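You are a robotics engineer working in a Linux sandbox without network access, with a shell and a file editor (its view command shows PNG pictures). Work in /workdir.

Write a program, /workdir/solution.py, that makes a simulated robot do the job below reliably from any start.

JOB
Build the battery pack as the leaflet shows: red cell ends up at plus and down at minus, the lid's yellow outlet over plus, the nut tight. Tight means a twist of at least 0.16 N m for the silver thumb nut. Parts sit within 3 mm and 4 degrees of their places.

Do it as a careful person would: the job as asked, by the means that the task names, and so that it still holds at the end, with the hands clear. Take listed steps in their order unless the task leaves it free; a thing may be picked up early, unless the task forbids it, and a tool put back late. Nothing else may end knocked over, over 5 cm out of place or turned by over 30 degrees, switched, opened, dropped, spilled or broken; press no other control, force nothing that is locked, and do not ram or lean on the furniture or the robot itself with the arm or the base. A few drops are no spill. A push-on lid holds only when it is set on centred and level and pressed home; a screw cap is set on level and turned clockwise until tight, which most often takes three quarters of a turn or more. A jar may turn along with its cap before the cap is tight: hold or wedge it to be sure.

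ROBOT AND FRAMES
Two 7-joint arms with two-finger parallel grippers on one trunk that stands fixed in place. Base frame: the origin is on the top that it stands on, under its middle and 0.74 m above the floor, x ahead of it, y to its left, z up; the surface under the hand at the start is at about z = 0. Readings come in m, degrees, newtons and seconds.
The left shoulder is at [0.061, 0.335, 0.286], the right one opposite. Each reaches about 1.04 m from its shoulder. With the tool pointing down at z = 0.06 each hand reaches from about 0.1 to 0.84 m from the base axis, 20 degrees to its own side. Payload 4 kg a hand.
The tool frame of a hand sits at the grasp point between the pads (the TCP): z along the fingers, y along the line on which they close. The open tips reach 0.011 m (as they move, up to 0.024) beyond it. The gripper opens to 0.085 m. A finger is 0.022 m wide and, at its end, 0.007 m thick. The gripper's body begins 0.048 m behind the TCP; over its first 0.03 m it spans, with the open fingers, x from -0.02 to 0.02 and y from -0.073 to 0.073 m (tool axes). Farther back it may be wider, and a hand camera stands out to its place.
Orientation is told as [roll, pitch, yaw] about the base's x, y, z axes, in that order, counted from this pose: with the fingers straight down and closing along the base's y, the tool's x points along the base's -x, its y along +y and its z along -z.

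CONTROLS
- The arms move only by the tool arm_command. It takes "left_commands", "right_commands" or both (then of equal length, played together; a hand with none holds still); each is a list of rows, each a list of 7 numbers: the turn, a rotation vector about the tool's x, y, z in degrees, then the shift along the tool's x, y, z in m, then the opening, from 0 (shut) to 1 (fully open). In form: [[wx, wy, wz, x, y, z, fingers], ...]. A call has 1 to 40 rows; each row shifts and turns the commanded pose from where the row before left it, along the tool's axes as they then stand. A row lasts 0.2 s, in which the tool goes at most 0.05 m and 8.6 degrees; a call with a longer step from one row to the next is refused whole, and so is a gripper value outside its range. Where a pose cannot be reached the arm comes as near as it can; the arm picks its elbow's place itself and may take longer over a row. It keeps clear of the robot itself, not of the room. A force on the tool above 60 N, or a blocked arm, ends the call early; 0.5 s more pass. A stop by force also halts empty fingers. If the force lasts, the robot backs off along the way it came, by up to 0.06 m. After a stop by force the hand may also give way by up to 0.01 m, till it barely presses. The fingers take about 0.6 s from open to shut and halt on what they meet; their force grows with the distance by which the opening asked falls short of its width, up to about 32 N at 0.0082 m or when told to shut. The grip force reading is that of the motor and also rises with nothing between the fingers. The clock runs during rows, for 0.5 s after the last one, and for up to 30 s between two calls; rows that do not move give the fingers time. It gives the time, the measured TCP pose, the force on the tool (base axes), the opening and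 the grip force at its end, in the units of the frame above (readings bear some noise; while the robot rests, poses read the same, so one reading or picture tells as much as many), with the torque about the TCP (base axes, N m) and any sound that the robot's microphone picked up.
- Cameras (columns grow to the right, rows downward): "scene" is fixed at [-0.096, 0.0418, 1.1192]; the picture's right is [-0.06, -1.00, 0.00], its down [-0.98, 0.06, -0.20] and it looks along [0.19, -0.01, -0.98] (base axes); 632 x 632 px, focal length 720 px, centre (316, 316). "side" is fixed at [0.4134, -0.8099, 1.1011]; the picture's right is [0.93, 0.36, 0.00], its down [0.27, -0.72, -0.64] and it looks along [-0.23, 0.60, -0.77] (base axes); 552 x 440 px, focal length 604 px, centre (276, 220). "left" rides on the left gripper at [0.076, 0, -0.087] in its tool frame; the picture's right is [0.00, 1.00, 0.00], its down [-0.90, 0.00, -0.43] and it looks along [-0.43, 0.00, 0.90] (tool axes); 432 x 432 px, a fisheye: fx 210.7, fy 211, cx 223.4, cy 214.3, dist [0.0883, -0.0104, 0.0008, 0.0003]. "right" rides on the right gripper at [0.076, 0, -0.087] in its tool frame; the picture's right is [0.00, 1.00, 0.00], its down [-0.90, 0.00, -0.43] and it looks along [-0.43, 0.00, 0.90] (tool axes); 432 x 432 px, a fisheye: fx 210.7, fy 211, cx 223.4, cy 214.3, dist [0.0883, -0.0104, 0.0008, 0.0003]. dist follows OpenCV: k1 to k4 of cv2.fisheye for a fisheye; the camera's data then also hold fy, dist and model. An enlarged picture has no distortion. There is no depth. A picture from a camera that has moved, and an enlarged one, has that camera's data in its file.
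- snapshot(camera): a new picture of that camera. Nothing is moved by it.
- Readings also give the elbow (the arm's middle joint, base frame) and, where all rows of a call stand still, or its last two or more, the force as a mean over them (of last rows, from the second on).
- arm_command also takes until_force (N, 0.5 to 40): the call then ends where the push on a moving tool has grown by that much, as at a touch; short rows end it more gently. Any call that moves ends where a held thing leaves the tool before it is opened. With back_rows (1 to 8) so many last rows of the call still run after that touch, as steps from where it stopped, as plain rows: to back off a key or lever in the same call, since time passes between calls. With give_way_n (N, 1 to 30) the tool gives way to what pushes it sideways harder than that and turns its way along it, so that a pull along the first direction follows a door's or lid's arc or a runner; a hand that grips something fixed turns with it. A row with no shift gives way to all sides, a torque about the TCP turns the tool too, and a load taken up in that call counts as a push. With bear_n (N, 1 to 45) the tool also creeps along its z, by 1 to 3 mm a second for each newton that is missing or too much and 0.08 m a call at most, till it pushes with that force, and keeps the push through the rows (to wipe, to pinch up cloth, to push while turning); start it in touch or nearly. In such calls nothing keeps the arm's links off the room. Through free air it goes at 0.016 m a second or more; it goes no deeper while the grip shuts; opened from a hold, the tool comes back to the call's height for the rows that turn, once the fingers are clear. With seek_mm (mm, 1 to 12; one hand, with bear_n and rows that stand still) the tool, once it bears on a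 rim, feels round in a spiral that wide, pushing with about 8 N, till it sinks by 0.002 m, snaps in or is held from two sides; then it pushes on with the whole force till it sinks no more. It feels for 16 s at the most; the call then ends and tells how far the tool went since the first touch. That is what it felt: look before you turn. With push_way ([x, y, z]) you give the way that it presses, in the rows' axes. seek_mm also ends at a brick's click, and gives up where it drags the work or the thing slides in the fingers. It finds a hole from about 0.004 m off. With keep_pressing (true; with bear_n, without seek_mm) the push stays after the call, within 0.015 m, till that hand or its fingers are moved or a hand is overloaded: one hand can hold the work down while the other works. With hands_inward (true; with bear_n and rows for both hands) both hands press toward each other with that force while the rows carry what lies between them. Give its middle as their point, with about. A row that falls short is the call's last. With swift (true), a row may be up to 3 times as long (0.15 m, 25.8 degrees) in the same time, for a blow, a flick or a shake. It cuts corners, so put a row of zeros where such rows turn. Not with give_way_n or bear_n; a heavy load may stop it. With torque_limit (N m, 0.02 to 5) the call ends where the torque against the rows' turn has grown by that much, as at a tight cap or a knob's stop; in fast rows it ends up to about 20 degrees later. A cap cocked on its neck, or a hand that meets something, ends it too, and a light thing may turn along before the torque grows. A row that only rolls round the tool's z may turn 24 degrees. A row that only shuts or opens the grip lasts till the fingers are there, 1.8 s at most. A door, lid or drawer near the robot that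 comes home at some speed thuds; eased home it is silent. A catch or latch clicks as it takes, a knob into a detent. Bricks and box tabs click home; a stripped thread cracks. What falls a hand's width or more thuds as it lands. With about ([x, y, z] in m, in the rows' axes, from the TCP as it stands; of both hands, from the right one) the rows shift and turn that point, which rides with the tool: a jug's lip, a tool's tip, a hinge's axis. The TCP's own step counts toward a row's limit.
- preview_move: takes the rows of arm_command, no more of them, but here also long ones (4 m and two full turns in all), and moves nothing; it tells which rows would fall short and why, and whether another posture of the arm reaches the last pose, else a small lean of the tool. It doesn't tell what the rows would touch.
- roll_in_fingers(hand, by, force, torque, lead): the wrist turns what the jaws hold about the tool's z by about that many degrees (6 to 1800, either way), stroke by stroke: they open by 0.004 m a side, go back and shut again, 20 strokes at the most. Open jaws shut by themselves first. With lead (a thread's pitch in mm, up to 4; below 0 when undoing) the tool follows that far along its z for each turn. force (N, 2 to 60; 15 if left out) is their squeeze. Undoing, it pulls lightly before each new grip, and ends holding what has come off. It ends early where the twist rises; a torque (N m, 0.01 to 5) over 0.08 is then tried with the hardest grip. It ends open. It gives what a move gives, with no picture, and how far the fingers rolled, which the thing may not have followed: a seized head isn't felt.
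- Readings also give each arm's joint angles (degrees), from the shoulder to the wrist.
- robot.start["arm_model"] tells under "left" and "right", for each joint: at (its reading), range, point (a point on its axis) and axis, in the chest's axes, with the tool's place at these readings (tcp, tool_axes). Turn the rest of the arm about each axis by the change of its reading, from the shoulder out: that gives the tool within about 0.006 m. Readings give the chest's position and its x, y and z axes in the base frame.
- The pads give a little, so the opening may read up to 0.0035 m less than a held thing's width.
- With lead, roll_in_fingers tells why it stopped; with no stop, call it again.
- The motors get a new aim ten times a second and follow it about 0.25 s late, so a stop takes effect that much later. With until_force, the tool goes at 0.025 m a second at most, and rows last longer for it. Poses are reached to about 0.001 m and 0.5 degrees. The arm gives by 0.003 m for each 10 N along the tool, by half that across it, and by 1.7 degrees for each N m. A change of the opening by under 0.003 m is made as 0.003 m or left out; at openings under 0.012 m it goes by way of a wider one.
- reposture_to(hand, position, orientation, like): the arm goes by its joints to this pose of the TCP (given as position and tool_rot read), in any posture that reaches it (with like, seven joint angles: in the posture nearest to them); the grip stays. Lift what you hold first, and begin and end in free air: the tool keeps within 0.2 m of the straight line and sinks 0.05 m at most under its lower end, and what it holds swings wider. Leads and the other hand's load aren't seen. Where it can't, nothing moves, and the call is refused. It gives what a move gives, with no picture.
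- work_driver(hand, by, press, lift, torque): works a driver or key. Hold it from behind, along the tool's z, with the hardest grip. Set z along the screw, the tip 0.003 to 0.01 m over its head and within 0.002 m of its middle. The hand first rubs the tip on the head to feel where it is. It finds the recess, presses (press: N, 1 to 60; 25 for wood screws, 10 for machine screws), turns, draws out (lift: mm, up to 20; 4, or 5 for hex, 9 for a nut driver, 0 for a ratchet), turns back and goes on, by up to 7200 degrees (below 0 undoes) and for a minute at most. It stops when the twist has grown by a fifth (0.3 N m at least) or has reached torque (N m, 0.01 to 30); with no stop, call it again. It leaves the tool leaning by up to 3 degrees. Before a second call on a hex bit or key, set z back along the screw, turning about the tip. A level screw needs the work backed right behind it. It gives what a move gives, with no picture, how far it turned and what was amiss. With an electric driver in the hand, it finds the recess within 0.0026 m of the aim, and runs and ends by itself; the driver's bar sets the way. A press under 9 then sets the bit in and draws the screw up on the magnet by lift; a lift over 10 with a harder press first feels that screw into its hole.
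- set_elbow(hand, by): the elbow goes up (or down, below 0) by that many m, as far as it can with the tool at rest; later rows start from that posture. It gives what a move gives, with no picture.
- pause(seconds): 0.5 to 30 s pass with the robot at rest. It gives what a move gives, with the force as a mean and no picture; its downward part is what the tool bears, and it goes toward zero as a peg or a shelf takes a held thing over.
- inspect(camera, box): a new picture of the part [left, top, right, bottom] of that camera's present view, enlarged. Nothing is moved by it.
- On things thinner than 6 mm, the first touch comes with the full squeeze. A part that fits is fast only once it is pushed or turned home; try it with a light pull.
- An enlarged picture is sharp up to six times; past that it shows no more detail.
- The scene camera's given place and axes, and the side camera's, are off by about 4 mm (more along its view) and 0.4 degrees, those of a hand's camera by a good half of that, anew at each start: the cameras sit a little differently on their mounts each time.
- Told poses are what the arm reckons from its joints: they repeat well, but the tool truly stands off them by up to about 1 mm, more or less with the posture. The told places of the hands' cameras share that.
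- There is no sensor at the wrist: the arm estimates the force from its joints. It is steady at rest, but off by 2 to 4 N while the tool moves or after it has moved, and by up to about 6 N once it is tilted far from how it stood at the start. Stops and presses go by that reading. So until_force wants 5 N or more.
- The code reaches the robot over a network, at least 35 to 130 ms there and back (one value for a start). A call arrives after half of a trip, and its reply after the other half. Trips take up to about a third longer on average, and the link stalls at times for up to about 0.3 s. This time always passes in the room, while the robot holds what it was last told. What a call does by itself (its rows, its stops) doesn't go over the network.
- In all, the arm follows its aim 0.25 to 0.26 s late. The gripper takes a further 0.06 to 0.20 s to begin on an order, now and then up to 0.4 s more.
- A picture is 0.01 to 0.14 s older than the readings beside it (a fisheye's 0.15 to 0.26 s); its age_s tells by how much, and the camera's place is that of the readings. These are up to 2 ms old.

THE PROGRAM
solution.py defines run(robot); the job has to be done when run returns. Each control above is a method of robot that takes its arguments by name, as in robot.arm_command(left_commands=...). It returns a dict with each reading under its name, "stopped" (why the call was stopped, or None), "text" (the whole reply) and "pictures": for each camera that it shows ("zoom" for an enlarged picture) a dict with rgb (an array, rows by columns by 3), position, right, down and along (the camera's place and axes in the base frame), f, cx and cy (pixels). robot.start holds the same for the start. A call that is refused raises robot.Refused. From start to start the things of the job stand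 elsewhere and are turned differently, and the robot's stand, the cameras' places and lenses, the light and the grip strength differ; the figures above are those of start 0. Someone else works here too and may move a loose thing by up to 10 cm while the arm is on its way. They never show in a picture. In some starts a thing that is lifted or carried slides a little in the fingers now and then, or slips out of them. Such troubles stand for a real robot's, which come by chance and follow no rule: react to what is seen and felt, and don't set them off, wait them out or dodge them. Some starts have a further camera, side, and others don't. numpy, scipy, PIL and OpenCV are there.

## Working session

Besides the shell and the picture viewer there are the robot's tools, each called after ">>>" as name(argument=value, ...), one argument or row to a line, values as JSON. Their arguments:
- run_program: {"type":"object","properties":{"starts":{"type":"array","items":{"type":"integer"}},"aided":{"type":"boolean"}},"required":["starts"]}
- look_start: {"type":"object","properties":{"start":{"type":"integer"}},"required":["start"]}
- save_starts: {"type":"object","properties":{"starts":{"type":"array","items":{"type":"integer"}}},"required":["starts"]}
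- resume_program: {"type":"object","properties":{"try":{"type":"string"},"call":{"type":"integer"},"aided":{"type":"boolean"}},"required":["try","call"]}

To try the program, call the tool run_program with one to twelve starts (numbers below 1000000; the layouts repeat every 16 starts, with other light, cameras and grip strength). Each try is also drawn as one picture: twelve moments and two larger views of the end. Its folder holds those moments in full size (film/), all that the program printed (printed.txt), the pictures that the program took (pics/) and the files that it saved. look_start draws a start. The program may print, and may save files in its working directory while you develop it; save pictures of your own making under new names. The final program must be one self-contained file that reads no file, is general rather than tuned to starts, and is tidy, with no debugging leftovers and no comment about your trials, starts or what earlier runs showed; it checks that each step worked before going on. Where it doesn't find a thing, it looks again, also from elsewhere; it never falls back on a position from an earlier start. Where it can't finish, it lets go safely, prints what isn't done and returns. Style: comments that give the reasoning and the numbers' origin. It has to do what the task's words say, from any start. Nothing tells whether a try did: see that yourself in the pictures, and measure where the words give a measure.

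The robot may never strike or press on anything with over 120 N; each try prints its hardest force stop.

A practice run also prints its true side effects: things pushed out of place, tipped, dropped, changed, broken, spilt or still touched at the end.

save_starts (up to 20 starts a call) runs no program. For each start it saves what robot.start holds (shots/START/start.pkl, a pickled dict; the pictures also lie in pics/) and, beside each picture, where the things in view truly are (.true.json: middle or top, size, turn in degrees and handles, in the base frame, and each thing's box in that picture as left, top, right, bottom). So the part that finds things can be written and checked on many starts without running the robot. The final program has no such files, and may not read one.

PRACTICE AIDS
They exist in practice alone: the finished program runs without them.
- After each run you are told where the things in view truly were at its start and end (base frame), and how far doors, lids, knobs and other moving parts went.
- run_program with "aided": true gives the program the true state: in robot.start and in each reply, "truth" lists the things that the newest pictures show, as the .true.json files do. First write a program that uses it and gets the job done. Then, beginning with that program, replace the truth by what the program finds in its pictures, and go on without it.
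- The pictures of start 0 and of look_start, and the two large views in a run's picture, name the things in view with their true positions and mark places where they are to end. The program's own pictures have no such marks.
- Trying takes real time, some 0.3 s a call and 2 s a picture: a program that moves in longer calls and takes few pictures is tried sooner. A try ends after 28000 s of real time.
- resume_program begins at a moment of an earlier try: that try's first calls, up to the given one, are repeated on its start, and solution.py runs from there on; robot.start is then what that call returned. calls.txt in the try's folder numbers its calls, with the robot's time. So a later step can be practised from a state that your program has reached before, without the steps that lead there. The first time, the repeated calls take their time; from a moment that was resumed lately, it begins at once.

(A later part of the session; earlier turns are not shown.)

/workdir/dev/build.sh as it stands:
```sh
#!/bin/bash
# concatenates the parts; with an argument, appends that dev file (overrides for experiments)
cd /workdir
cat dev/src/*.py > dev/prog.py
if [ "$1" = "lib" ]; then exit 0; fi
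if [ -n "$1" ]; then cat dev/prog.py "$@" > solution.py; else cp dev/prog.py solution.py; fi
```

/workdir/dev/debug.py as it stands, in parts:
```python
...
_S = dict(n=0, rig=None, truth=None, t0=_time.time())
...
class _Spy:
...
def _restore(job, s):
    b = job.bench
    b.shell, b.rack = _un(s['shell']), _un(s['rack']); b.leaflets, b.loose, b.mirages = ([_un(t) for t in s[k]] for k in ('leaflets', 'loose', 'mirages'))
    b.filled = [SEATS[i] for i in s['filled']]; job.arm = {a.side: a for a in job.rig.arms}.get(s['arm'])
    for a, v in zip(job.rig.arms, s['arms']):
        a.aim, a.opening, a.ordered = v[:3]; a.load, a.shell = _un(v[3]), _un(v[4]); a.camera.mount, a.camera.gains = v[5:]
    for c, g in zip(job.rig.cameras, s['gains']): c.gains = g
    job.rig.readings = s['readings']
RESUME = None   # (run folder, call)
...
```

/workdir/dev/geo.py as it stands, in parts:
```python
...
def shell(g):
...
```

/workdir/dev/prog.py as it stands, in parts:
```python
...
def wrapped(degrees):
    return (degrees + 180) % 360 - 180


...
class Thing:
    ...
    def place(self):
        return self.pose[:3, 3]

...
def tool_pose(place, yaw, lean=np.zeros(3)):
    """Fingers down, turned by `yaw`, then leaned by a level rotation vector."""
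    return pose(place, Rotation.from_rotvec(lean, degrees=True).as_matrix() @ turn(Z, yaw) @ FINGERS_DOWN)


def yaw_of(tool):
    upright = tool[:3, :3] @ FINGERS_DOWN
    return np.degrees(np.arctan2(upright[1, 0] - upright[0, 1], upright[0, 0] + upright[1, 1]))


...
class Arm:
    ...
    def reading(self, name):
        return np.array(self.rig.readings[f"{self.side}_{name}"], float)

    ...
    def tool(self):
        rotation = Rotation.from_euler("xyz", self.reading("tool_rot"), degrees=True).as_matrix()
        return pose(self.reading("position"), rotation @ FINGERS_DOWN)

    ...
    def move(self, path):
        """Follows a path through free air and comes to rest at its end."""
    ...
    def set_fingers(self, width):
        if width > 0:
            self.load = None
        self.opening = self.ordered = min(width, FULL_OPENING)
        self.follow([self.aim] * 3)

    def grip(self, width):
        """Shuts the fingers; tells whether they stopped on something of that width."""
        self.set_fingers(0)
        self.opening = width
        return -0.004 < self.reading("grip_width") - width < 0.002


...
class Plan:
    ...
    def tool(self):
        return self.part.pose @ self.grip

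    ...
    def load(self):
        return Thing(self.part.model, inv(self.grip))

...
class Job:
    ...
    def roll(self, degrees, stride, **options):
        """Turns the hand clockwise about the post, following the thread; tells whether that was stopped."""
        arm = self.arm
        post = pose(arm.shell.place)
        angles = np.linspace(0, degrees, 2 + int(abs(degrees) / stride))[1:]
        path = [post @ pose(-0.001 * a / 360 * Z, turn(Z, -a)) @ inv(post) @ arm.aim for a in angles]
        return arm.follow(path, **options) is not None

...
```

```bash
cd /workdir; for s in 3 1 8 11; do echo == $s; grep -E "stroke" runs/020_start$s/log.txt | sed 's/.*stroke //; s/ twist /:/' | tr '\n' ' '; echo; grep -E "REFUSED|no way|posture|preview|text:|ADAPT|set_in False|held.*None|left=[12]" runs/020_start$s/log.txt | cut -c1-210 | head -12; done; grep -A22 "PLAN right nut" runs/020_start3/log.txt | cut -c1-200
```

```text
== 3
255:-0.08 255:0.00 255:-0.05 255:0.09 255:-0.01 37:-0.01 255:-0.03 255:0.08 34:0.03 22:0.01 23:0.00 21:0.01 111:0.16 26:0.17 16:0.17 239:0.09 26:0.14 28:0.13 30:0.14 27:0.02 32:0.07 35:0.17 30:0.04 31:0.14 255:0.01 17:0.14 16:0.12 35:0.14 37:0.14 66:0.15 17:0.11 255:0.09 39:0.14 17:0.06 39:0.15 19:0.03 22:0.13 19:0.02 24:0.13 17:0.04 16:0.04 16:0.07 18:0.06 47:0.05 82:0.15 16:0.17 16:0.07 20:0.09 17:0.09 255:0.12 19:0.09 16:0.05 16:0.19 21:0.03 16:0.15 16:0.12 16:0.11 16:0.15 17:0.22 
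[  0.0 c1 r  1]   no way right [ 418.  -568.2  347.2] -> [ 292.2 -101.7  355.8] [45.  2. -0. 95. -0. 83. -0.]
[376.8 c210 r176] PLAN right nut left=1 pick yaw 82 lean 18 tw -1 z 27.5 -> [ 138.7 -780.    10.5] yaw 90 lean 18 tw -7
== 1
255:0.04 255:0.01 255:0.02 175:-0.01 83:0.03 255:0.06 255:0.00 255:0.01 255:0.05 162:0.13 71:0.10 40:0.13 255:-0.03 17:0.10 16:0.08 17:0.07 16:0.00 17:0.12 17:0.10 17:0.08 18:0.11 20:0.07 19:0.11 19:0.12 19:0.10 19:0.15 20:0.15 24:0.08 23:0.09 22:0.06 20:0.09 21:0.12 24:0.10 22:0.11 21:0.10 25:0.13 25:0.09 144:0.04 27:0.11 58:0.14 27:0.09 25:0.14 26:0.12 41:0.15 29:0.09 36:0.00 31:0.09 241:0.12 150:0.05 93:0.09 31:0.19 29:0.01 30:0.06 104:0.15 30:0.19 
[322.0 c184 r147]   text: heard: thud
== 8
255:0.00 255:0.06 255:0.02 56:0.01 255:-0.06 255:0.04 203:0.01 255:-0.01 254:0.16 25:0.20 18:0.33 
[  0.0 c1 r  1]   no way right [ 403.9 -555.1  350.4] -> [ 292.4 -101.8  356. ] [45.  2. -0. 95. -0. 83. -0.]
[301.8 c185 r146] PLAN right nut left=1 pick yaw 179 lean 12 tw 0 z 27.0 -> [ 278.2 -729.9   10.5] yaw 120 lean 12 tw 1
== 11
255:-0.02 208:0.04 255:-0.05 255:0.01 209:0.04 255:0.05 128:0.01 255:-0.03 254:0.21 30:0.27 
[344.2 c189 r170]   text: the left tool went since the first touch: [-0.0014, 0.0002, 0.0]
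[361.4 c189 r170]  set_in False off [-1.   0.1  4. ]
[431.9 c236 r193] PLAN left nut left=1 pick yaw 175 lean 12 tw 44 z 27.0 -> [161.1 -99.7  10.5] yaw 90 lean 12 tw -9
[376.8 c210 r176] PLAN right nut left=1 pick yaw 82 lean 18 tw -1 z 27.5 -> [ 138.7 -780.    10.5] yaw 90 lean 18 tw -7
[393.9 c220 r180]  picked w 0.0249 N 19.9 q [-91.7  13.1   3.2 134.4  -1.8  50.1  -1.2]
[398.6 c223 r182]  held v44 nut m0.49 d[-0.5  0.4 -0. ] turn[ 0.1 -0.1 -0. ] [  91.9 -798.6  118.6] | true [0.093, -0.799, 0.116] tilt 0 yaw 174.0
[401.4 c226 r184]   stop: row 12 (right hand): the force 's line, as far alo [0.1387, -0.7846, 0.0264] F [0.0, 0.3, 1.0] T [-0.42, 0.0, -0.01] w 0.0249
[406.8 c226 r184]  set_in True off [-0.4 -0.7 -0.7]
[408.1 c227 r184] STEP filled [0, 1, 2, 3, 4, 5] loose l0.52(257,-326,14) n1.00(138,-780,9)
[416.1 c232 r187]  note v45 n0.94(138,-781,10) complete
[416.1 c232 r187]  refined v45 nut m0.94 [ 138.7 -781.4   10.6] up[0. 0. 1.] b-74.7 | true [0.139, -0.781, 0.008] tilt 0 yaw 173.0
[416.1 c234 r188] PLAN right nut left=0 pick yaw 105 lean 0 tw 5 z 28.2 -> [ 198.7 -580.   102.5] yaw -180 lean 0 tw 60
[432.6 c244 r191]  picked w 0.0249 N 20.2 q [-78.9  30.6   2.   99.3  -1.3  49.7   6.8]
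[437.5 c247 r194]  held v47 nut m0.82 d[-1.2  0.6 -0.1] turn[ 0.1 -0.1  0. ] [ 178.3 -534.4  118.6] | true [0.179, -0.534, 0.117] tilt 3 yaw -111.0
[440.3 c250 r195]   stop: row 3 (right hand): the force 's line, as far alon [0.1994, -0.5796, 0.1183] F [0.2, -0.5, 0.5] T [-0.29, 0.26, 0.11] w 0.0243
[442.0 c250 r195]  set_in True off [-0.4 -0.2 -2. ]
[456.2 c258 r201]  seat v48 nut h=5.5 m0.93 | true [0.199, -0.58, 0.099] tilt 0 yaw 102.0
[456.2 c258 r201] STEP filled [0, 1, 2, 3, 4, 5, 6] loose l0.52(257,-326,14)
[458.5 c261 r202]  seat v49 nut h=5.1 m0.95 | true [0.199, -0.58, 0.099] tilt 0 yaw 102.0
[485.7 c269 r212]  stroke 255 twist -0.08
[510.6 c275 r222]  stroke 255 twist 0.00
[531.1 c281 r233]  stroke 255 twist -0.05
[556.3 c287 r249]  stroke 255 twist 0.09
[577.0 c293 r267]  stroke 255 twist -0.01
[586.7 c297 r272]   stop: row 4 (right hand): the torque grew by the amount  [0.1987, -0.58, 0.1151] F [0.0, -2.0, 0.7] T [0.02, -0.07, 0.05] w 0.0249
[592.0 c299 r276]  stroke 37 twist -0.01
[608.9 c305 r296]  stroke 255 twist -0.03
[630.9 c311 r318]  stroke 255 twist 0.08
[640.6 c315 r324]   stop: row 3 (right hand): the torque grew by the amount  [0.1986, -0.5803, 0.114] F [-0.6, -1.1, 1.1] T [-0.03, 0.08, -0.01] w 0.0249
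[645.6 c317 r328]  stroke 34 twist 0.03
[650.0 c321 r331]   stop: row 3 (right hand): the torque grew by the amount  [0.1986, -0.5803, 0.114] F [-1.0, -0.6, 1.2] T [-0.14, -0.09, -0.07] w 0.0243
[654.7 c323 r335]  stroke 22 twist 0.01
[658.6 c327 r339]   stop: row 3 (right hand): the torque grew by the amount  [0.1988, -0.5801, 0.114] F [0.4, -1.4, 0.1] T [-0.12, 0.15, -0.03] w 0.0249
[663.4 c329 r343]  stroke 23 twist 0.00
```

```bash
cd /workdir; cut -c1-170 runs/014_start0/printed.txt | tail -50; echo; cut -c1-170 runs/016_start6/printed.txt | tail -45; ls dev
```

```text
[0.0, -0.1, 9.3] 0.0249 31.6 [(9.0, 0.086)]
45 [-0.06, -0.14, -0.11, -0.1] [(-36.0, 0.086)]
-38.5 [0.04, 0.0, 0.01] [(-39.0, 0.086)] 0.0249 32.0 [-0.2, 1.1, 1.8]
-41.5 [0.0, -0.03, -0.03] [(-42.0, 0.086)] 0.0249 32.1 [0.0, 0.6, 1.6]
-44.6 [0.01, -0.01, -0.02] [(-45.0, 0.086)] 0.0249 31.8 [1.2, -0.5, 0.4]
-47.7 [0.07, 0.03, 0.03] [(-48.0, 0.086)] 0.0249 31.9 [0.2, 0.4, 2.0]
-50.6 [0.15, 0.07, 0.06] [(-51.0, 0.086)] 0.0249 31.4 [0.6, 0.4, 0.8]
-53.7 [0.15, 0.1, 0.09] [(-54.0, 0.086)] 0.0249 31.8 [2.1, 0.6, 1.3]
-56.4 [0.25, 0.19, 0.18] [(-57.0, 0.086)] 0.0249 32.0 [0.5, -0.4, 0.1]
-59.4 [0.23, 0.15, 0.14] [(-60.0, 0.086)] 0.0249 32.3 [-0.6, 1.2, 0.8]
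-62.3 [0.34, 0.26, 0.25] [(-63.0, 0.086)] 0.0249 31.1 [0.2, 0.8, 0.2]
-65.3 [0.31, 0.21, 0.2] [(-66.0, 0.086)] 0.0249 32.2 [1.4, 0.4, 1.5]
-68.3 [0.33, 0.21, 0.19] [(-67.0, 0.086)] 0.0249 31.0 [-1.3, -0.4, 1.0]
-71.4 [0.17, 0.12, 0.11] [(-68.0, 0.086)] 0.0249 32.3 [1.0, -1.3, 1.0]
open [0.04, 0.04, 0.05, 0.04] [(-68.0, 0.086)]
3 [-0.08, -0.07] [0.06, -0.05, -0.06, -0.07] [-0.13, -0.14, -0.13, -0.13] twist 0.10 first 0.19 0.0249 [(-68.0, 0.086)]
5 [-0.09, -0.08] [0.16, 0.12, 0.08, 0.06] [-0.02, -0.02, -0.02, -0.02] twist 0.12 first 0.18 0.0249 [(-70.0, 0.086)]
8 [0.1, 0.11] [0.24, 0.16, 0.15, 0.14] [0.03, 0.03, 0.03, 0.03] twist 0.14 first 0.21 0.0249 [(-77.0, 0.086)]
12 [-0.02, -0.02] [0.3, 0.16, 0.12, 0.11] [-0.01, 0.0, 0.0, 0.0] twist 0.17 first 0.30 0.0244 [(-83.0, 0.086)]
20 [0.07, 0.07] [0.35, 0.23, 0.2, 0.19] [0.08, 0.08, 0.08, 0.07] twist 0.16 first 0.27 0.0244 [(-84.0, 0.086)]
3 [0.15, 0.15] [0.3, 0.23, 0.21, 0.2] [0.1, 0.1, 0.1, 0.1] twist 0.13 first 0.20 0.0244 [(-85.0, 0.086)]
5 [0.07, 0.06] [0.27, 0.16, 0.15, 0.14] [0.03, 0.03, 0.03, 0.03] twist 0.15 first 0.24 0.0244 [(-85.0, 0.086)]
8 [0.05, 0.05] [0.36, 0.29, 0.26, 0.26] [0.13, 0.13, 0.13, 0.13] twist 0.16 first 0.23 0.0241 [(-86.0, 0.086)]
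12 [0.03, 0.04] [0.1, 0.03, 0.01, -0.01] [-0.11, -0.1, -0.1, -0.1] twist 0.14 first 0.20 0.0241 [(-86.0, 0.086)]
20 [0.18, 0.19] [0.22, 0.16, 0.15, 0.14] [0.03, 0.04, 0.03, 0.03] twist 0.14 first 0.19 0.0241 [(-87.0, 0.086)]
0.27 [0.18, 0.19] [0.23, 0.22, 0.21, 0.2] [0.1, 0.1, 0.1, 0.1] twist 0.12 first 0.13 18.6 [(-87.0, 0.086)]
0.26 [0.02, 0.02] [0.22, 0.07, 0.07, 0.07] [0.03, 0.03, 0.03, 0.03] twist 0.08 first 0.19 16.1 [(-87.0, 0.086)]
0.24 [0.15, 0.15] [0.36, 0.3, 0.28, 0.28] [0.18, 0.18, 0.18, 0.18] twist 0.12 first 0.18 16.5 [(-87.0, 0.086)]
0.22 [0.03, 0.03] [0.08, 0.06, 0.05, 0.05] [-0.05, -0.05, -0.05, -0.05] twist 0.11 first 0.13 17.0 [(-87.0, 0.086)]
lead ok
off ok

[(-51.0, 0.086), (90.0, 0.02)]
0.24 15 twist 0.14 0.13 19.2 [(-51.0, 0.086), (90.0, 0.02)]
0.22 15 twist 0.23 0.17 27.8 [(-53.0, 0.086), (90.0, 0.02)]
0.2 15 twist 0.47 0.35 35.5 [(-60.0, 0.086), (90.0, 0.02)]
0.19 15 twist 0.44 0.30 42.9 [(-64.0, 0.086), (90.0, 0.02)]
0.18 15 twist 0.32 0.17 35.2 [(-65.0, 0.086), (90.0, 0.02)]
0 15 twist 0.43 0.25 44.1 [(-66.0, 0.086), (90.0, 0.02)]
0 30 twist 0.49 0.32 43.5 [(-77.0, 0.086), (90.0, 0.02)]
0 60 twist 0.27 0.21 43.8 [(-80.0, 0.086), (90.0, 0.02)]
0 120 twist 0.33 0.26 44.2 [(-82.0, 0.086), (90.0, 0.02)]
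0 120 twist 0.23 0.12 43.4 [(-84.0, 0.086), (90.0, 0.02)]
0 15 twist 0.35 0.22 44.1 [(-85.0, 0.086), (90.0, 0.02)]
__pycache__
build.sh
col.py
debug.py
ed.py
g3.py
geo.py
geo2.py
kin.py
pk.py
prog.py
q1.py
q2.py
q3.py
q4.py
sheet.py
short.py
src
src_v1
t1.py
t2.py
t3.py
t4.py
t5.py
t6.py
t7.py
u1.py
u2.py
vl.py
vs.py
x_rp.py
x_rp2.py
xlib.py
```

```bash
cd /workdir
cat > dev/x_nut.py <<'E'
def resume(robot, run, call, state):
    global RESUME
    spy = _Spy(robot); folder = '/workdir/runs/' + run
    spy.__dict__['start'] = _S['start'] = _pickle.load(open(folder + '/start0.pkl', 'rb')); _S['calls'] = call
    job = Job(spy); _restore(job, _pickle.load(open(folder + '/state_%d.pkl' % state, 'rb')))
    job.rig.readings = robot.start
    if call != state: job.arm.aim = job.arm.tool
    return job
def nut_yaw(robot, side):
    r = robot.inspect(camera=side, box=[150,200,300,350])
    return [q['yaw'] for q in r['truth'] if 'thumb' in q['name']]
E
cat > dev/x_n1.py <<'E'
def run(robot):
    job = resume(robot, '020_start3', 311, 258); arm = job.arm; W = 0.0246
    arm.opening = arm.ordered = W + 0.012
    job.roll(-250, 8); arm.move([tool_pose([*arm.shell.place[:2], arm.tool[2,3]], yaw_of(arm.aim))])
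    T = lambda: arm.reading('wrist_torque')[2]
    print('start', nut_yaw(robot, 'right'), arm.tool[:3,3])
    arm.grip(W); y0 = yaw_of(arm.tool); print('grip', T(), arm.reading('grasp_force'))
    for i in range(36):
        job.roll(2.9, 1.5); print('%.1f %.2f %.4f' % (wrapped(yaw_of(arm.tool)-y0), T(), arm.reading('grip_width')), nut_yaw(robot,'right'), end=' | ' if i%3<2 else '\n')
    arm.set_fingers(W+.012); print('open', T())
    job.roll(-90, 8)
    for torque in (0.17, 0.25, 0.4):
        r = robot.roll_in_fingers(hand='right', by=120, force=60, torque=torque, lead=1); job.rig.readings = r; arm.aim = arm.tool
        print(torque, [l for l in r['text'].split('\n') if not l.startswith(('left','right_','chest','time'))], nut_yaw(robot,'right'))
E
dev/build.sh dev/debug.py dev/x_nut.py dev/x_n1.py
```

```text
(no output)
```

>>> resume_program(
  try="020_start3",
  call=311,
  aided=true,
)

```text
start 3: the program ran to its end; ended at 725 s after 84 calls; force stops 0; side effects: none; picture: runs/021_start3/film.png
truly, at the start (base frame, m): 
truly, at the end (base frame, m): green cell middle [0.199, -0.598, 0.043], turned 168.0 degrees; green cell middle [0.199, -0.563, 0.043], turned -17.0 degrees; green cell middle [0.199, -0.538, 0.043], turned -152.0 degrees; green cell middle [0.199, -0.622, 0.043], turned 19.0 degrees; blue cell spacer middle [0.199, -0.58, 0.062], turned -90.0 degrees; black contact lid middle [0.199, -0.58, 0.083], turned -90.0 degrees; silver thumb nut middle [0.199, -0.58, 0.094], turned -144.0 degrees; white pack shell middle [0.199, -0.58, 0.049], turned -90.0 degrees; wooden cell rack middle [0.233, -0.343, 0.015], turned -99.0 degrees; leaflet middle [0.527, -0.598, 0.133], turned -88.0 degrees; spring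 clamp middle [0.481, 0.589, 0.013], turned 125.0 degrees; ball bearing middle [0.274, 0.36, 0.024], turned -90.0 degrees; gold shaft nut middle [0.274, 0.31, 0.028], turned 90.0 degrees; bearing peg board middle [0.274, 0.31, 0.013], turned -90.0 degrees
start [84.0] [ 0.1991 -0.5799  0.1141]
grip -0.14 19.6
-2.6 0.06 0.0249 [81.0] | -5.5 0.08 0.0249 [78.0] | -8.6 0.07 0.0249 [75.0]
-11.4 -0.11 0.0249 [72.0] | -14.0 0.01 0.0249 [70.0] | -17.1 -0.15 0.0249 [66.0]
-20.0 -0.10 0.0249 [64.0] | -23.1 -0.16 0.0249 [60.0] | -25.7 0.21 0.0249 [58.0]
-28.4 -0.05 0.0249 [55.0] | -31.6 -0.05 0.0249 [52.0] | -34.6 -0.12 0.0249 [49.0]
-37.5 -0.14 0.0249 [46.0] | -40.3 -0.02 0.0249 [43.0] | -43.4 -0.28 0.0249 [40.0]
-46.2 -0.16 0.0249 [37.0] | -49.2 -0.05 0.0249 [34.0] | -51.9 0.11 0.0249 [32.0]
-55.0 -0.39 0.0249 [29.0] | -57.6 -0.27 0.0249 [26.0] | -60.6 -0.03 0.0249 [23.0]
-63.7 0.14 0.0249 [20.0] | -66.2 0.00 0.0249 [17.0] | -69.1 -0.18 0.0249 [14.0]
-72.1 -0.32 0.0249 [11.0] | -75.1 -0.12 0.0249 [9.0] | -78.0 -0.16 0.0249 [6.0]
-81.0 -0.09 0.0249 [3.0] | -83.9 -0.09 0.0249 [0.0] | -86.6 -0.19 0.0249 [-3.0]
-89.6 0.09 0.0249 [-6.0] | -92.4 -0.07 0.0249 [-9.0] | -95.6 -0.13 0.0249 [-12.0]
-98.3 -0.12 0.0249 [-15.0] | -101.2 -0.16 0.0249 [-18.0] | -104.1 -0.12 0.0249 [-20.0]
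open 0.02
0.17 ['fingers rolled: 88.0', 'strokes: 3', 'stopped: the twist at the wrist rose to the torque asked for'] [-125.0]
0.25 ['fingers rolled: 2.0', 'strokes: 2', 'stopped: the twist at the wrist rose to the torque asked for'] [-136.0]
0.4 ['fingers rolled: 120.0', 'strokes: 2'] [-144.0]
```

```bash
cd /workdir; ls; ls dev dev/src; wc -l dev/src/*; cat dev/build.sh; cat dev/src/60_job.py
```

```text
dev
pics
runs
shots
solution.py
start0
view
dev:
__pycache__
build.sh
col.py
debug.py
ed.py
g3.py
geo.py
geo2.py
kin.py
pk.py
prog.py
q1.py
q2.py
q3.py
q4.py
sheet.py
short.py
src
src_v1
t1.py
t2.py
t3.py
t4.py
t5.py
t6.py
t7.py
u1.py
u2.py
vl.py
vs.py
x_n1.py
x_nut.py
x_rp.py
x_rp2.py
xlib.py

dev/src:
00_head.py
10_models.py
20_vision.py
30_arm.py
40_bench.py
50_plan.py
60_job.py
   86 dev/src/00_head.py
  231 dev/src/10_models.py
  414 dev/src/20_vision.py
  331 dev/src/30_arm.py
  123 dev/src/40_bench.py
  213 dev/src/50_plan.py
  428 dev/src/60_job.py
 1826 total
#!/bin/bash
# concatenates the parts; with an argument, appends that dev file (overrides for experiments)
cd /workdir
cat dev/src/*.py > dev/prog.py
if [ "$1" = "lib" ]; then exit 0; fi
if [ -n "$1" ]; then cat dev/prog.py "$@" > solution.py; else cp dev/prog.py solution.py; fi
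# ----------------------------------------------------------------------- job

TIGHT = 0.16        # N m
MOST_STEPS = 40     # a smooth run takes 10
HALF_TURN = pose(rotation=turn(Z, 180))


def extent(model):
    """Half the side of a picture that shows all of the model."""
    return 0.012 + (model.high - model.low).max() / 2


def refined(view, part):
    """The resting part's pose to a fraction of a millimetre."""
    if part.match < 0.6 and part.floor < 0:   # it may be propped on something
        propped = search(view, part, (0.004, 0.004, 0, 12, 12, 12), grounded=True)
        if propped.match > part.match + 0.12:
            return fit(propped, [view], (0.002, 0.002, 0.002, 3, 3, 3), reach=0.002)[0]
    play = 0.7 * (part.floor > 0)   # a cell can lean a little in its hole
    return fit(part, [view], (0.003, 0.003, 0.0002, play, play, 5), reach=0.002)[0]


def as_held(view, load, tool):
    """The load as it now sits in the fingers; it can slide along the pads and pivot between them."""
    axes, model = tool[:3, :3], load.model
    before = Thing(model, tool @ load.pose)
    kept, _ = fit(before, [view], (0.001, 0.0005, 0.0002, 0.3, 0.3, 0.3), axes, reach=0.002)
    guesses = [before] + [search(view, before, (slide, 0, slide, 0, 2000 * slide, 0), axes)
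                          for slide in (0.0015, 0.003, 0.005, 0.008, 0.012)]
    slid = [fit(guess, [view], (0.004, 0.0005, 0.004, 0.4, 6, 0.4), axes)[0] for guess in guesses]
    # One picture tells depth and tilt less well than they were known on the
    # table, so these are kept unless a change fits plainly better.
    held = max([kept, *slid], key=lambda thing: snugness(view, thing) * (1.2 if thing is kept else 1))
    return Thing(model, inv(tool) @ held.pose) if view.match(held) > 0.5 * model.least else None


def height_over_seat(view, seat, shell):
    """How far the part stands above its seat, or None if none is there the right way round."""
    expected = seated_at(seat, shell)
    if seat.model is SPACER:   # the cells stand 11 mm out of it
        rim = (CELL_RADIUS + 0.001) * around(16)
        for x in HOLES:
            view.hide(carried(shell.pose, np.vstack([rim + [x, 0, z] for z in (0.033, 0.044)])))
    rough = search(view, expected, (0.0003, 0.0003, 0.003, 0, 0, 0))
    found, _ = fit(rough, [view], (0.0003, 0.0003, 0.002, 1, 1, 1), reach=0.002)
    if view.match(found) < 0.45 * seat.model.least or apart(found.pose, expected.pose) > 0.002:
        return None
    return found.place[2] - expected.place[2]


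def plus_lead(view, shell):
    """By how much the red plus signs agree better with this pose of the shell than with it turned round."""
    side = carried(inv(shell), view.eye)[1]
    if abs(side) < 0.04:   # the signs are on the long faces
        return 0
    marks = np.array([(x + dx, np.sign(side) * BAR_HALF_WIDTH, z)
                      for x in HOLES[::2] for dx in (-0.002, 0, 0.002) for z in (-0.008, -0.010, -0.012)])
    return view.colour("red", carried(shell, marks)) - view.colour("red", carried(shell, marks * [-1, 1, 1]))


class Job:
    def __init__(self, robot):
        self.rig, self.bench = Rig(robot), Bench()
        self.arm = None        # the one at work
        self.is_tight = False

    # Getting about.

    def workers(self):
        """The arms that can reach round the shell, the nearest first."""
        if not self.bench.shell:
            return self.rig.arms
        reach = {arm: norm(arm.shoulder - self.bench.shell.place) for arm in self.rig.arms}
        return sorted((arm for arm in reach if reach[arm] <= max(0.68, min(reach.values()))), key=reach.get)

    def park(self, arm):
        """Takes the hand up and away from the shell, out of the way of the cameras and the other arm."""
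        away = -45 * np.sign((self.bench.shell.place[1] if self.bench.shell else 0) - arm.shoulder[1])
        goal = tool_pose(arm.shoulder + turn(Z, away) @ [0.33, 0, 0.07], away + 180)
        if apart(arm.aim, goal) > 0.01:
            arm.travel(goal, self.bench.room())

    def park_both(self):
        for arm in self.rig.arms * 2:   # one may have to wait for the other
            self.park(arm)

    def use(self, arm):
        for other in self.rig.arms:
            if other is not arm:
                self.park(other)
        self.arm = arm

    def go_over(self, goal):
        room = self.bench.room()
        if not self.arm.travel(self.arm.hover(goal, room, self.arm.outline()), room):
            raise Setback(f"the {self.arm.side} arm found no way to its goal")

    # Looking.

    def look_down(self, point, distance, half, yaw):
        """A view by the empty hand from above the point, as near the given yaw as is easy."""
        arm, room = self.arm, self.bench.room()
        if arm.opening < FULL_OPENING:
            arm.rise(room)
            arm.set_fingers(FULL_OPENING)
        sideways = unit(np.cross(Z, point - arm.shoulder))
        choices = []
        for spin, lean in itertools.product(range(-180, 180, 30), (0, 15, -15, 30, -30)):
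            tool = arm.hover(tool_pose(point, yaw + spin, lean * sideways) @ pose(-distance * Z), room, arm.outline())
            choices.append((arm.strain(tool) + abs(spin) / 30 + abs(lean) / 5 + 30 * tool[2, 3], tool))
        for cost, tool in sorted(choices, key=lambda pair: pair[0])[:8]:
            if cost < np.inf and arm.travel(tool, room):
                return arm.camera.look(point, half)
        return None

    def views(self):
        """Views of the work area, ever more thorough: by the fixed cameras, then by hand from two sides."""
        shell, latest = self.bench.shell, (self.arm or self.rig.arms[0]).aim[:3, 3]
        if not shell:
            yield from (camera.look_wide() for camera in self.rig.cameras)
        self.park_both()
        middle = shell.place * [1, 1, 0] if shell else 0.28 * X
        for camera in self.rig.cameras:
            for dy in (-0.19, 0.19) if shell else (-0.55, -0.19, 0.19, 0.55):
                yield camera.look(middle + [0.03, dy, 0], 0.27)
        span = 0.3 if shell else 0.7
        spots = [middle + [dx, dy, 0] for dx in (-0.11, 0.11) for dy in np.arange(-span, span + 0.1, 0.2)]
        for spin, spot in itertools.product((0, 100), sorted(spots, key=lambda p: norm(p - latest))):
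            self.use(min(self.workers(), key=lambda arm: abs(norm((spot - arm.shoulder)[:2]) - 0.4)))
            yield self.look_down(spot, 0.3, 0.18, bearing(spot - self.arm.shoulder) + 180 + spin)

    def survey(self, is_enough):
        for view in filter(None, self.views()):
            self.bench.note(view)
            if is_enough():
                return

    def find_shell(self):
        for view in filter(None, self.views()):
            found = detect(view, SHELL)
            if found and found[0].match > SHELL.least:
                self.bench.shell = shell = found[0]
                break
        else:
            raise Setback("the shell is nowhere to be seen")
        self.park_both()
        for camera in self.rig.cameras:
            view = camera.look(shell.place, 0.12)
            for found in detect(view, SHELL)[:1] if view else []:
                if found.match > SHELL.least:
                    camera.gains = view.balance(found)
            if not self.bench.leaflets:
                self.bench.note_leaflets(camera.look_wide())
        self.survey(self.bench.is_complete)

    def calibrate(self, arm):
        """Measures the shell from all sides, and with it the camera's mount, and reads the signs.

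        Opposite views cancel the mount's sideways error; two heights tell its
        tilt from its shift.
        """
        self.use(arm)
        shell, views, guides = self.bench.shell, [], []
        row = bearing(shell.pose[:3, 0])
        for quarter in sorted(range(4), key=lambda k: arm.twist(tool_pose(shell.place, row + 90 * k))):
            view = self.look_down(shell.place, 0.09 if quarter % 2 else 0.17, 0.08, row + 90 * quarter)
            for found in detect(view, SHELL, expected=[shell.place], most=2)[:1] if view else []:
                if found.match > SHELL.least:
                    views.append(view)
                    guides.append(found.pose if found.pose[:3, 0] @ shell.pose[:3, 0] > 0 else found.pose @ HALF_TURN)
        lead = sum(plus_lead(view, guide) for view, guide in zip(views, guides))
        if len(views) < 3 or abs(lead) < 0.15:
            raise Setback(f"the {arm.side} camera did not show the shell and its signs clearly")
        shell, mount = fit(Thing(SHELL, guides[0]), views, (0.01, 0.01, 0, 0, 0, 3),
                           mount_doubt=(0.002, 0.002, 0.002, 0.3, 0.3, 0.3), guides=guides)
        arm.camera.mount, arm.camera.gains = mount, views[0].balance(Thing(SHELL, guides[0]))
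        arm.shell = self.bench.shell = Thing(SHELL, shell.pose if lead > 0 else shell.pose @ HALF_TURN)

    def look_closely(self, part, yaw):
        """The part as the hand sees it from close by; it is followed if it has been moved."""
        bench, model = self.bench, part.model
        for distance, half, spin in ((0.1, 0.085, 0), (0.2, 0.16, 0), (0.1, 0.085, 90), (0.1, 0.085, -90)):
            view = self.look_down(part.place, distance, half, yaw + spin)
            seen = [thing for thing in bench.note(view, close=True) if thing.model is model] if view else []
            if seen:
                nearest = min(seen, key=lambda thing: apart(thing.pose, part.pose) - 0.1 * thing.match)
                if half < 0.1 and apart(nearest.pose, part.pose) < 0.03:
                    nearest.pose = refined(view, nearest).pose
                    return nearest
                part = nearest
        bench.forget(part)
        bench.mirages.append(part)
        raise Setback(f"no {model.name} is where one seemed to be")

    def review(self, seats):
        """Looks at the pack, notes which of these seats are filled, and returns how high their parts stand."""
        arm, heights = self.arm, {}
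        middle = carried(arm.shell.pose, np.mean([seat.place for seat in seats], axis=0))
        view = self.look_down(middle, 0.05, 0.075, yaw_of(arm.aim))
        if view is None:
            raise Setback("the pack could not be looked at")
        for seat in seats:
            height = height_over_seat(view, seat, arm.shell)
            if height is not None and -0.003 < height < 0.003 + THREAD * (seat.model is NUT):
                heights[seat] = height
        if any(seat not in self.bench.filled for seat in heights):
            self.bench.stalls = 0
        self.bench.filled = [seat for seat in self.bench.filled if seat not in seats] + list(heights)
        return heights

    # Handling.

    def choose(self, model):
        """A plan for the next part of this kind, made from a close look by the arm that carries it out."""
        bench = self.bench
        if not bench.candidates(model):
            self.survey(lambda: bench.candidates(model))
        prices = {arm: 2 * (arm is not self.arm) + bench.whim() for arm in self.rig.arms if arm.shell}
        options = [(part, next(plans(part, prices, bench), None)) for part in bench.candidates(model)]
        # A part in the shell blocks a seat, and one that stands free is the most easily upset.
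        options.sort(key=lambda pair: (not inside(bench.shell, pair[0].place),
                                       pair[1].moves_left if pair[1] else np.inf, pair[0].floor))
        for part, rough in options:
            for arm in sorted(prices, key=lambda a: norm(a.shoulder - part.place) - bool(rough and rough.arm is a)):
                self.use(arm)
                part = self.look_closely(part, yaw_of(rough.tool if rough else arm.aim))
                for plan in itertools.islice(plans(part, {arm: 0}, bench), 30):
                    if is_feasible(plan, bench):
                        return plan
        raise Setback(f"no {model.name} can be taken" if options else f"a {model.name} is nowhere to be seen")

    def pick(self, plan):
        arm, part, name = plan.arm, plan.part, plan.part.model.name
        arm.set_fingers(plan.opening)
        self.go_over(plan.tool)
        self.bench.forget(part)   # from here on it is either taken or has to be sought anew
        # A last look from just above tells whether it still lies there.
        if arm.lower(shifted(plan.tool, 0.03 * Z)):
            raise Setback(f"the hand met something over the {name}")
        arm.move([arm.aim])
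        view = arm.camera.look(part.place, extent(part.model))
        if view:
            seen = search(view, part, (0.002, 0.002, 0, 0, 0, 2))
            if seen.match < 0.6 * part.model.least or apart(seen.pose, part.pose) > 0.004:
                raise Setback(f"the {name} is no longer where it was")
        if arm.lower(plan.tool) and arm.tool[2, 3] > plan.tool[2, 3] + 0.003:
            raise Setback(f"the hand met something at the {name}")
        if not arm.grip(plan.width):
            raise Setback(f"the fingers did not close on the {name}")
        # The pads square and centre the part; only its place along them depends on where the hand stopped.
        arm.load = plan.load
        arm.load.place[::2] = carried(inv(arm.tool), part.place)[::2]
        arm.rise(self.bench.room())

    def measure_load(self, goal):
        """Measures the load on the way to the goal, where bare table lies behind it in the picture."""
        arm, room = self.arm, self.bench.room()
        above = arm.hover(goal, room, arm.outline())
        eye, points = carried(above, arm.camera.frame[:3, 3]), spine(Thing(arm.load.model, above @ arm.load.pose))
        behind = eye + (points - eye) * np.minimum((eye[2] - 0.02) / np.maximum(eye[2] - points[:, 2:], 0.01), 3)
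        offsets = sorted((radius * way for radius in (0.05, 0.08) for way in around(8)), key=lambda offset: (
            arm.strain(shifted(above, offset)) + 30 * norm(offset) - 200 * min(room.distance(behind + offset).min(), 0.03)))
        for offset in offsets[:4]:
            if arm.travel(arm.hover(shifted(above, offset), room, arm.outline()), room):
                view = arm.camera.look(carried(arm.tool, arm.load.place), extent(arm.load.model))
                load = view and as_held(view, arm.load, arm.tool)
                if load:
                    arm.load = load
                    return True
        return False

    def adapted(self, plan, may_seat):
        """The plan, or another ending for the load as it now sits in the fingers."""
        arm, bench = plan.arm, self.bench
        room, load = bench.room(), arm.load
        if may_seat and pose_cost(arm, plan.release(load), room, plan.opening) < np.inf:
            return plan
        spots = free_spots(arm, bench, room, load.model)
        options = [plan] * may_seat + [dataclasses.replace(plan, up=up, moves_left=1) for up in (plan.up, plan.part.up)]
        for option in options:
            for _, ending in endings(option, load, bench, room, spots):
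                return ending
        raise Setback(f"there is no place to put the {load.model.name}")

    def set_in(self, plan):
        """Lowers the load to its place; tells whether it went all the way down."""
        arm, goal = plan.arm, plan.release(plan.arm.load)
        self.go_over(goal)
        arm.lower(shifted(goal, -0.008 * Z))
        if plan.seat and arm.tool[2, 3] > goal[2, 3] + 0.003:   # on a rim: feel for the hole
            arm.follow([arm.aim] * 2, bear_n=12, seek_mm=3, push_way=[float(v) for v in -arm.aim[2, :3]])
            arm.aim = arm.tool
        return arm.tool[2, 3] < goal[2, 3] + 0.003

    def move_part(self, model):
        """Takes one part to its seat, or to a free spot from which it can be taken better."""
        plan = self.choose(model)
        self.pick(plan)
        arm, bench = plan.arm, self.bench
        for attempt in range(5):
            measured = self.measure_load(plan.release(arm.load))
            plan = self.adapted(plan, may_seat=measured and attempt < 3)
            if self.set_in(plan):
                break
            arm.rise(bench.room())
        else:
            raise Setback(f"the {model.name} would not go down")
        if plan.seat and model is NUT:   # start the thread before letting go
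            self.roll(150, 8)
        part = Thing(model, arm.tool @ arm.load.pose)
        arm.set_fingers(plan.opening)
        if not plan.seat:
            bench.loose.append(part)
        elif not self.review([plan.seat]):
            raise Setback(f"the {model.name} is not in its seat")

    # The nut.

    def roll(self, degrees, stride, **options):
        """Turns the hand clockwise about the post, following the thread; tells whether that was stopped."""
        arm = self.arm
        post = pose(arm.shell.place)
        angles = np.linspace(0, degrees, 2 + int(abs(degrees) / stride))[1:]
        path = [post @ pose(-0.001 * a / 360 * Z, turn(Z, -a)) @ inv(post) @ arm.aim for a in angles]
        return arm.follow(path, **options) is not None

    def stroke(self, width):
        """Grips the nut, turns it and lets go; returns the turn made and the twist that it bore at the end."""
        arm = self.arm
        if not arm.grip(width):
            raise Setback("the fingers did not close on the nut")
        start = yaw_of(arm.tool)
        self.roll(240, 8, torque_limit=0.2)
        # The hand gives way after a stop, and a fast turn leaves the reading astray,
        # so the twist that counts is built up slowly at the end.
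        self.roll(15, 2)
        held = arm.reading("wrist_torque")[2]
        arm.set_fingers(width + 2 * SIDE_GAP)
        # The reading has an offset that changes with each move; the open hand shows it.
        return (start - yaw_of(arm.tool) + 30) % 360 - 30, held - arm.reading("wrist_torque")[2]

    def tighten(self):
        """Runs the nut down stroke by stroke till it takes the twist that counts as tight."""
        arm, seat = self.arm, SEATS[-1]
        height = self.review([seat]).get(seat)
        if height is None:
            raise Setback("the nut is not on the post")
        width, place = 2 * NUT.high[0], carried(arm.shell.pose, seat.place)
        yaw = bearing(place - arm.shoulder) + 180 + 120

        def grip_pose():   # the tips reach 6 mm below the disc's middle
            return tool_pose(place + (max(height, 0) + tip_length(width) - 0.006) * Z, yaw)

        arm.set_fingers(width + 2 * SIDE_GAP)
        self.go_over(grip_pose())
        if arm.lower(grip_pose()):
            raise Setback("the hand met something at the nut")
        proofs = 0
        for _ in range(24):
            turned, twist = self.stroke(width)
            height -= 0.001 * turned / 360
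            proofs += twist > TIGHT + 0.02
            if proofs == 2:
                break
            self.roll(-turned, 8)
            arm.move(straight(arm.aim, grip_pose()))
        else:
            raise Setback("the nut did not get tight")
        if self.review([seat]).get(seat, 1) > 0.003:
            raise Setback("the nut stopped short of the lid")
        self.is_tight = True

    # The whole.

    def let_go(self):
        """Opens the hand, after lowering what it holds onto whatever is below, and lifts it clear."""
        arm = self.arm
        if arm is None:
            return
        if arm.load:
            arm.lower(shifted(arm.aim, -(lowest(arm.aim, arm.outline()) + 0.003) * Z))
        if arm.ordered == 0:
            arm.set_fingers(max(arm.opening, arm.reading("grip_width")) + 2 * SIDE_GAP)
        arm.rise(self.bench.room())

    def take_stock(self):
        """After a setback a part may have fallen anywhere, also into its seat."""
        if self.arm and self.arm.shell:
            self.review(self.bench.open_seats(self.bench.due()) or SEATS[-1:])
            self.survey(self.bench.is_complete)

    def step(self):
        if self.bench.shell is None:
            return self.find_shell()
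        # Both arms have to measure the shell while its holes still show.
        for arm in self.workers()[::-1]:
            if not arm.shell and not self.bench.filled:
                return self.calibrate(arm)
        self.bench.stalls += 1
        return self.move_part(self.bench.due()) if self.bench.due() else self.tighten()

    def undone(self):
        missing = [f"{len(self.bench.open_seats(model))} x {model.name} not in place"
                   for model in PARTS if self.bench.open_seats(model)]
        return missing + ["the nut not tightened"] * (not self.is_tight)


def attempt(robot, action):
    """Tells whether the action went through."""
    try:
        action()
    except (Setback, robot.Refused) as setback:
        print(f"Setback: {setback}")
        return False
    return True


def run(robot):
    job = Job(robot)
    for _ in range(MOST_STEPS):
        if not attempt(robot, job.step):
            attempt(robot, job.let_go)
            attempt(robot, job.take_stock)
        if job.is_tight:
            break
    attempt(robot, job.let_go)
    attempt(robot, job.park_both)
    print("Not done: " + "; ".join(job.undone()) if job.undone() else "The pack is built and the nut is tight.")
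```

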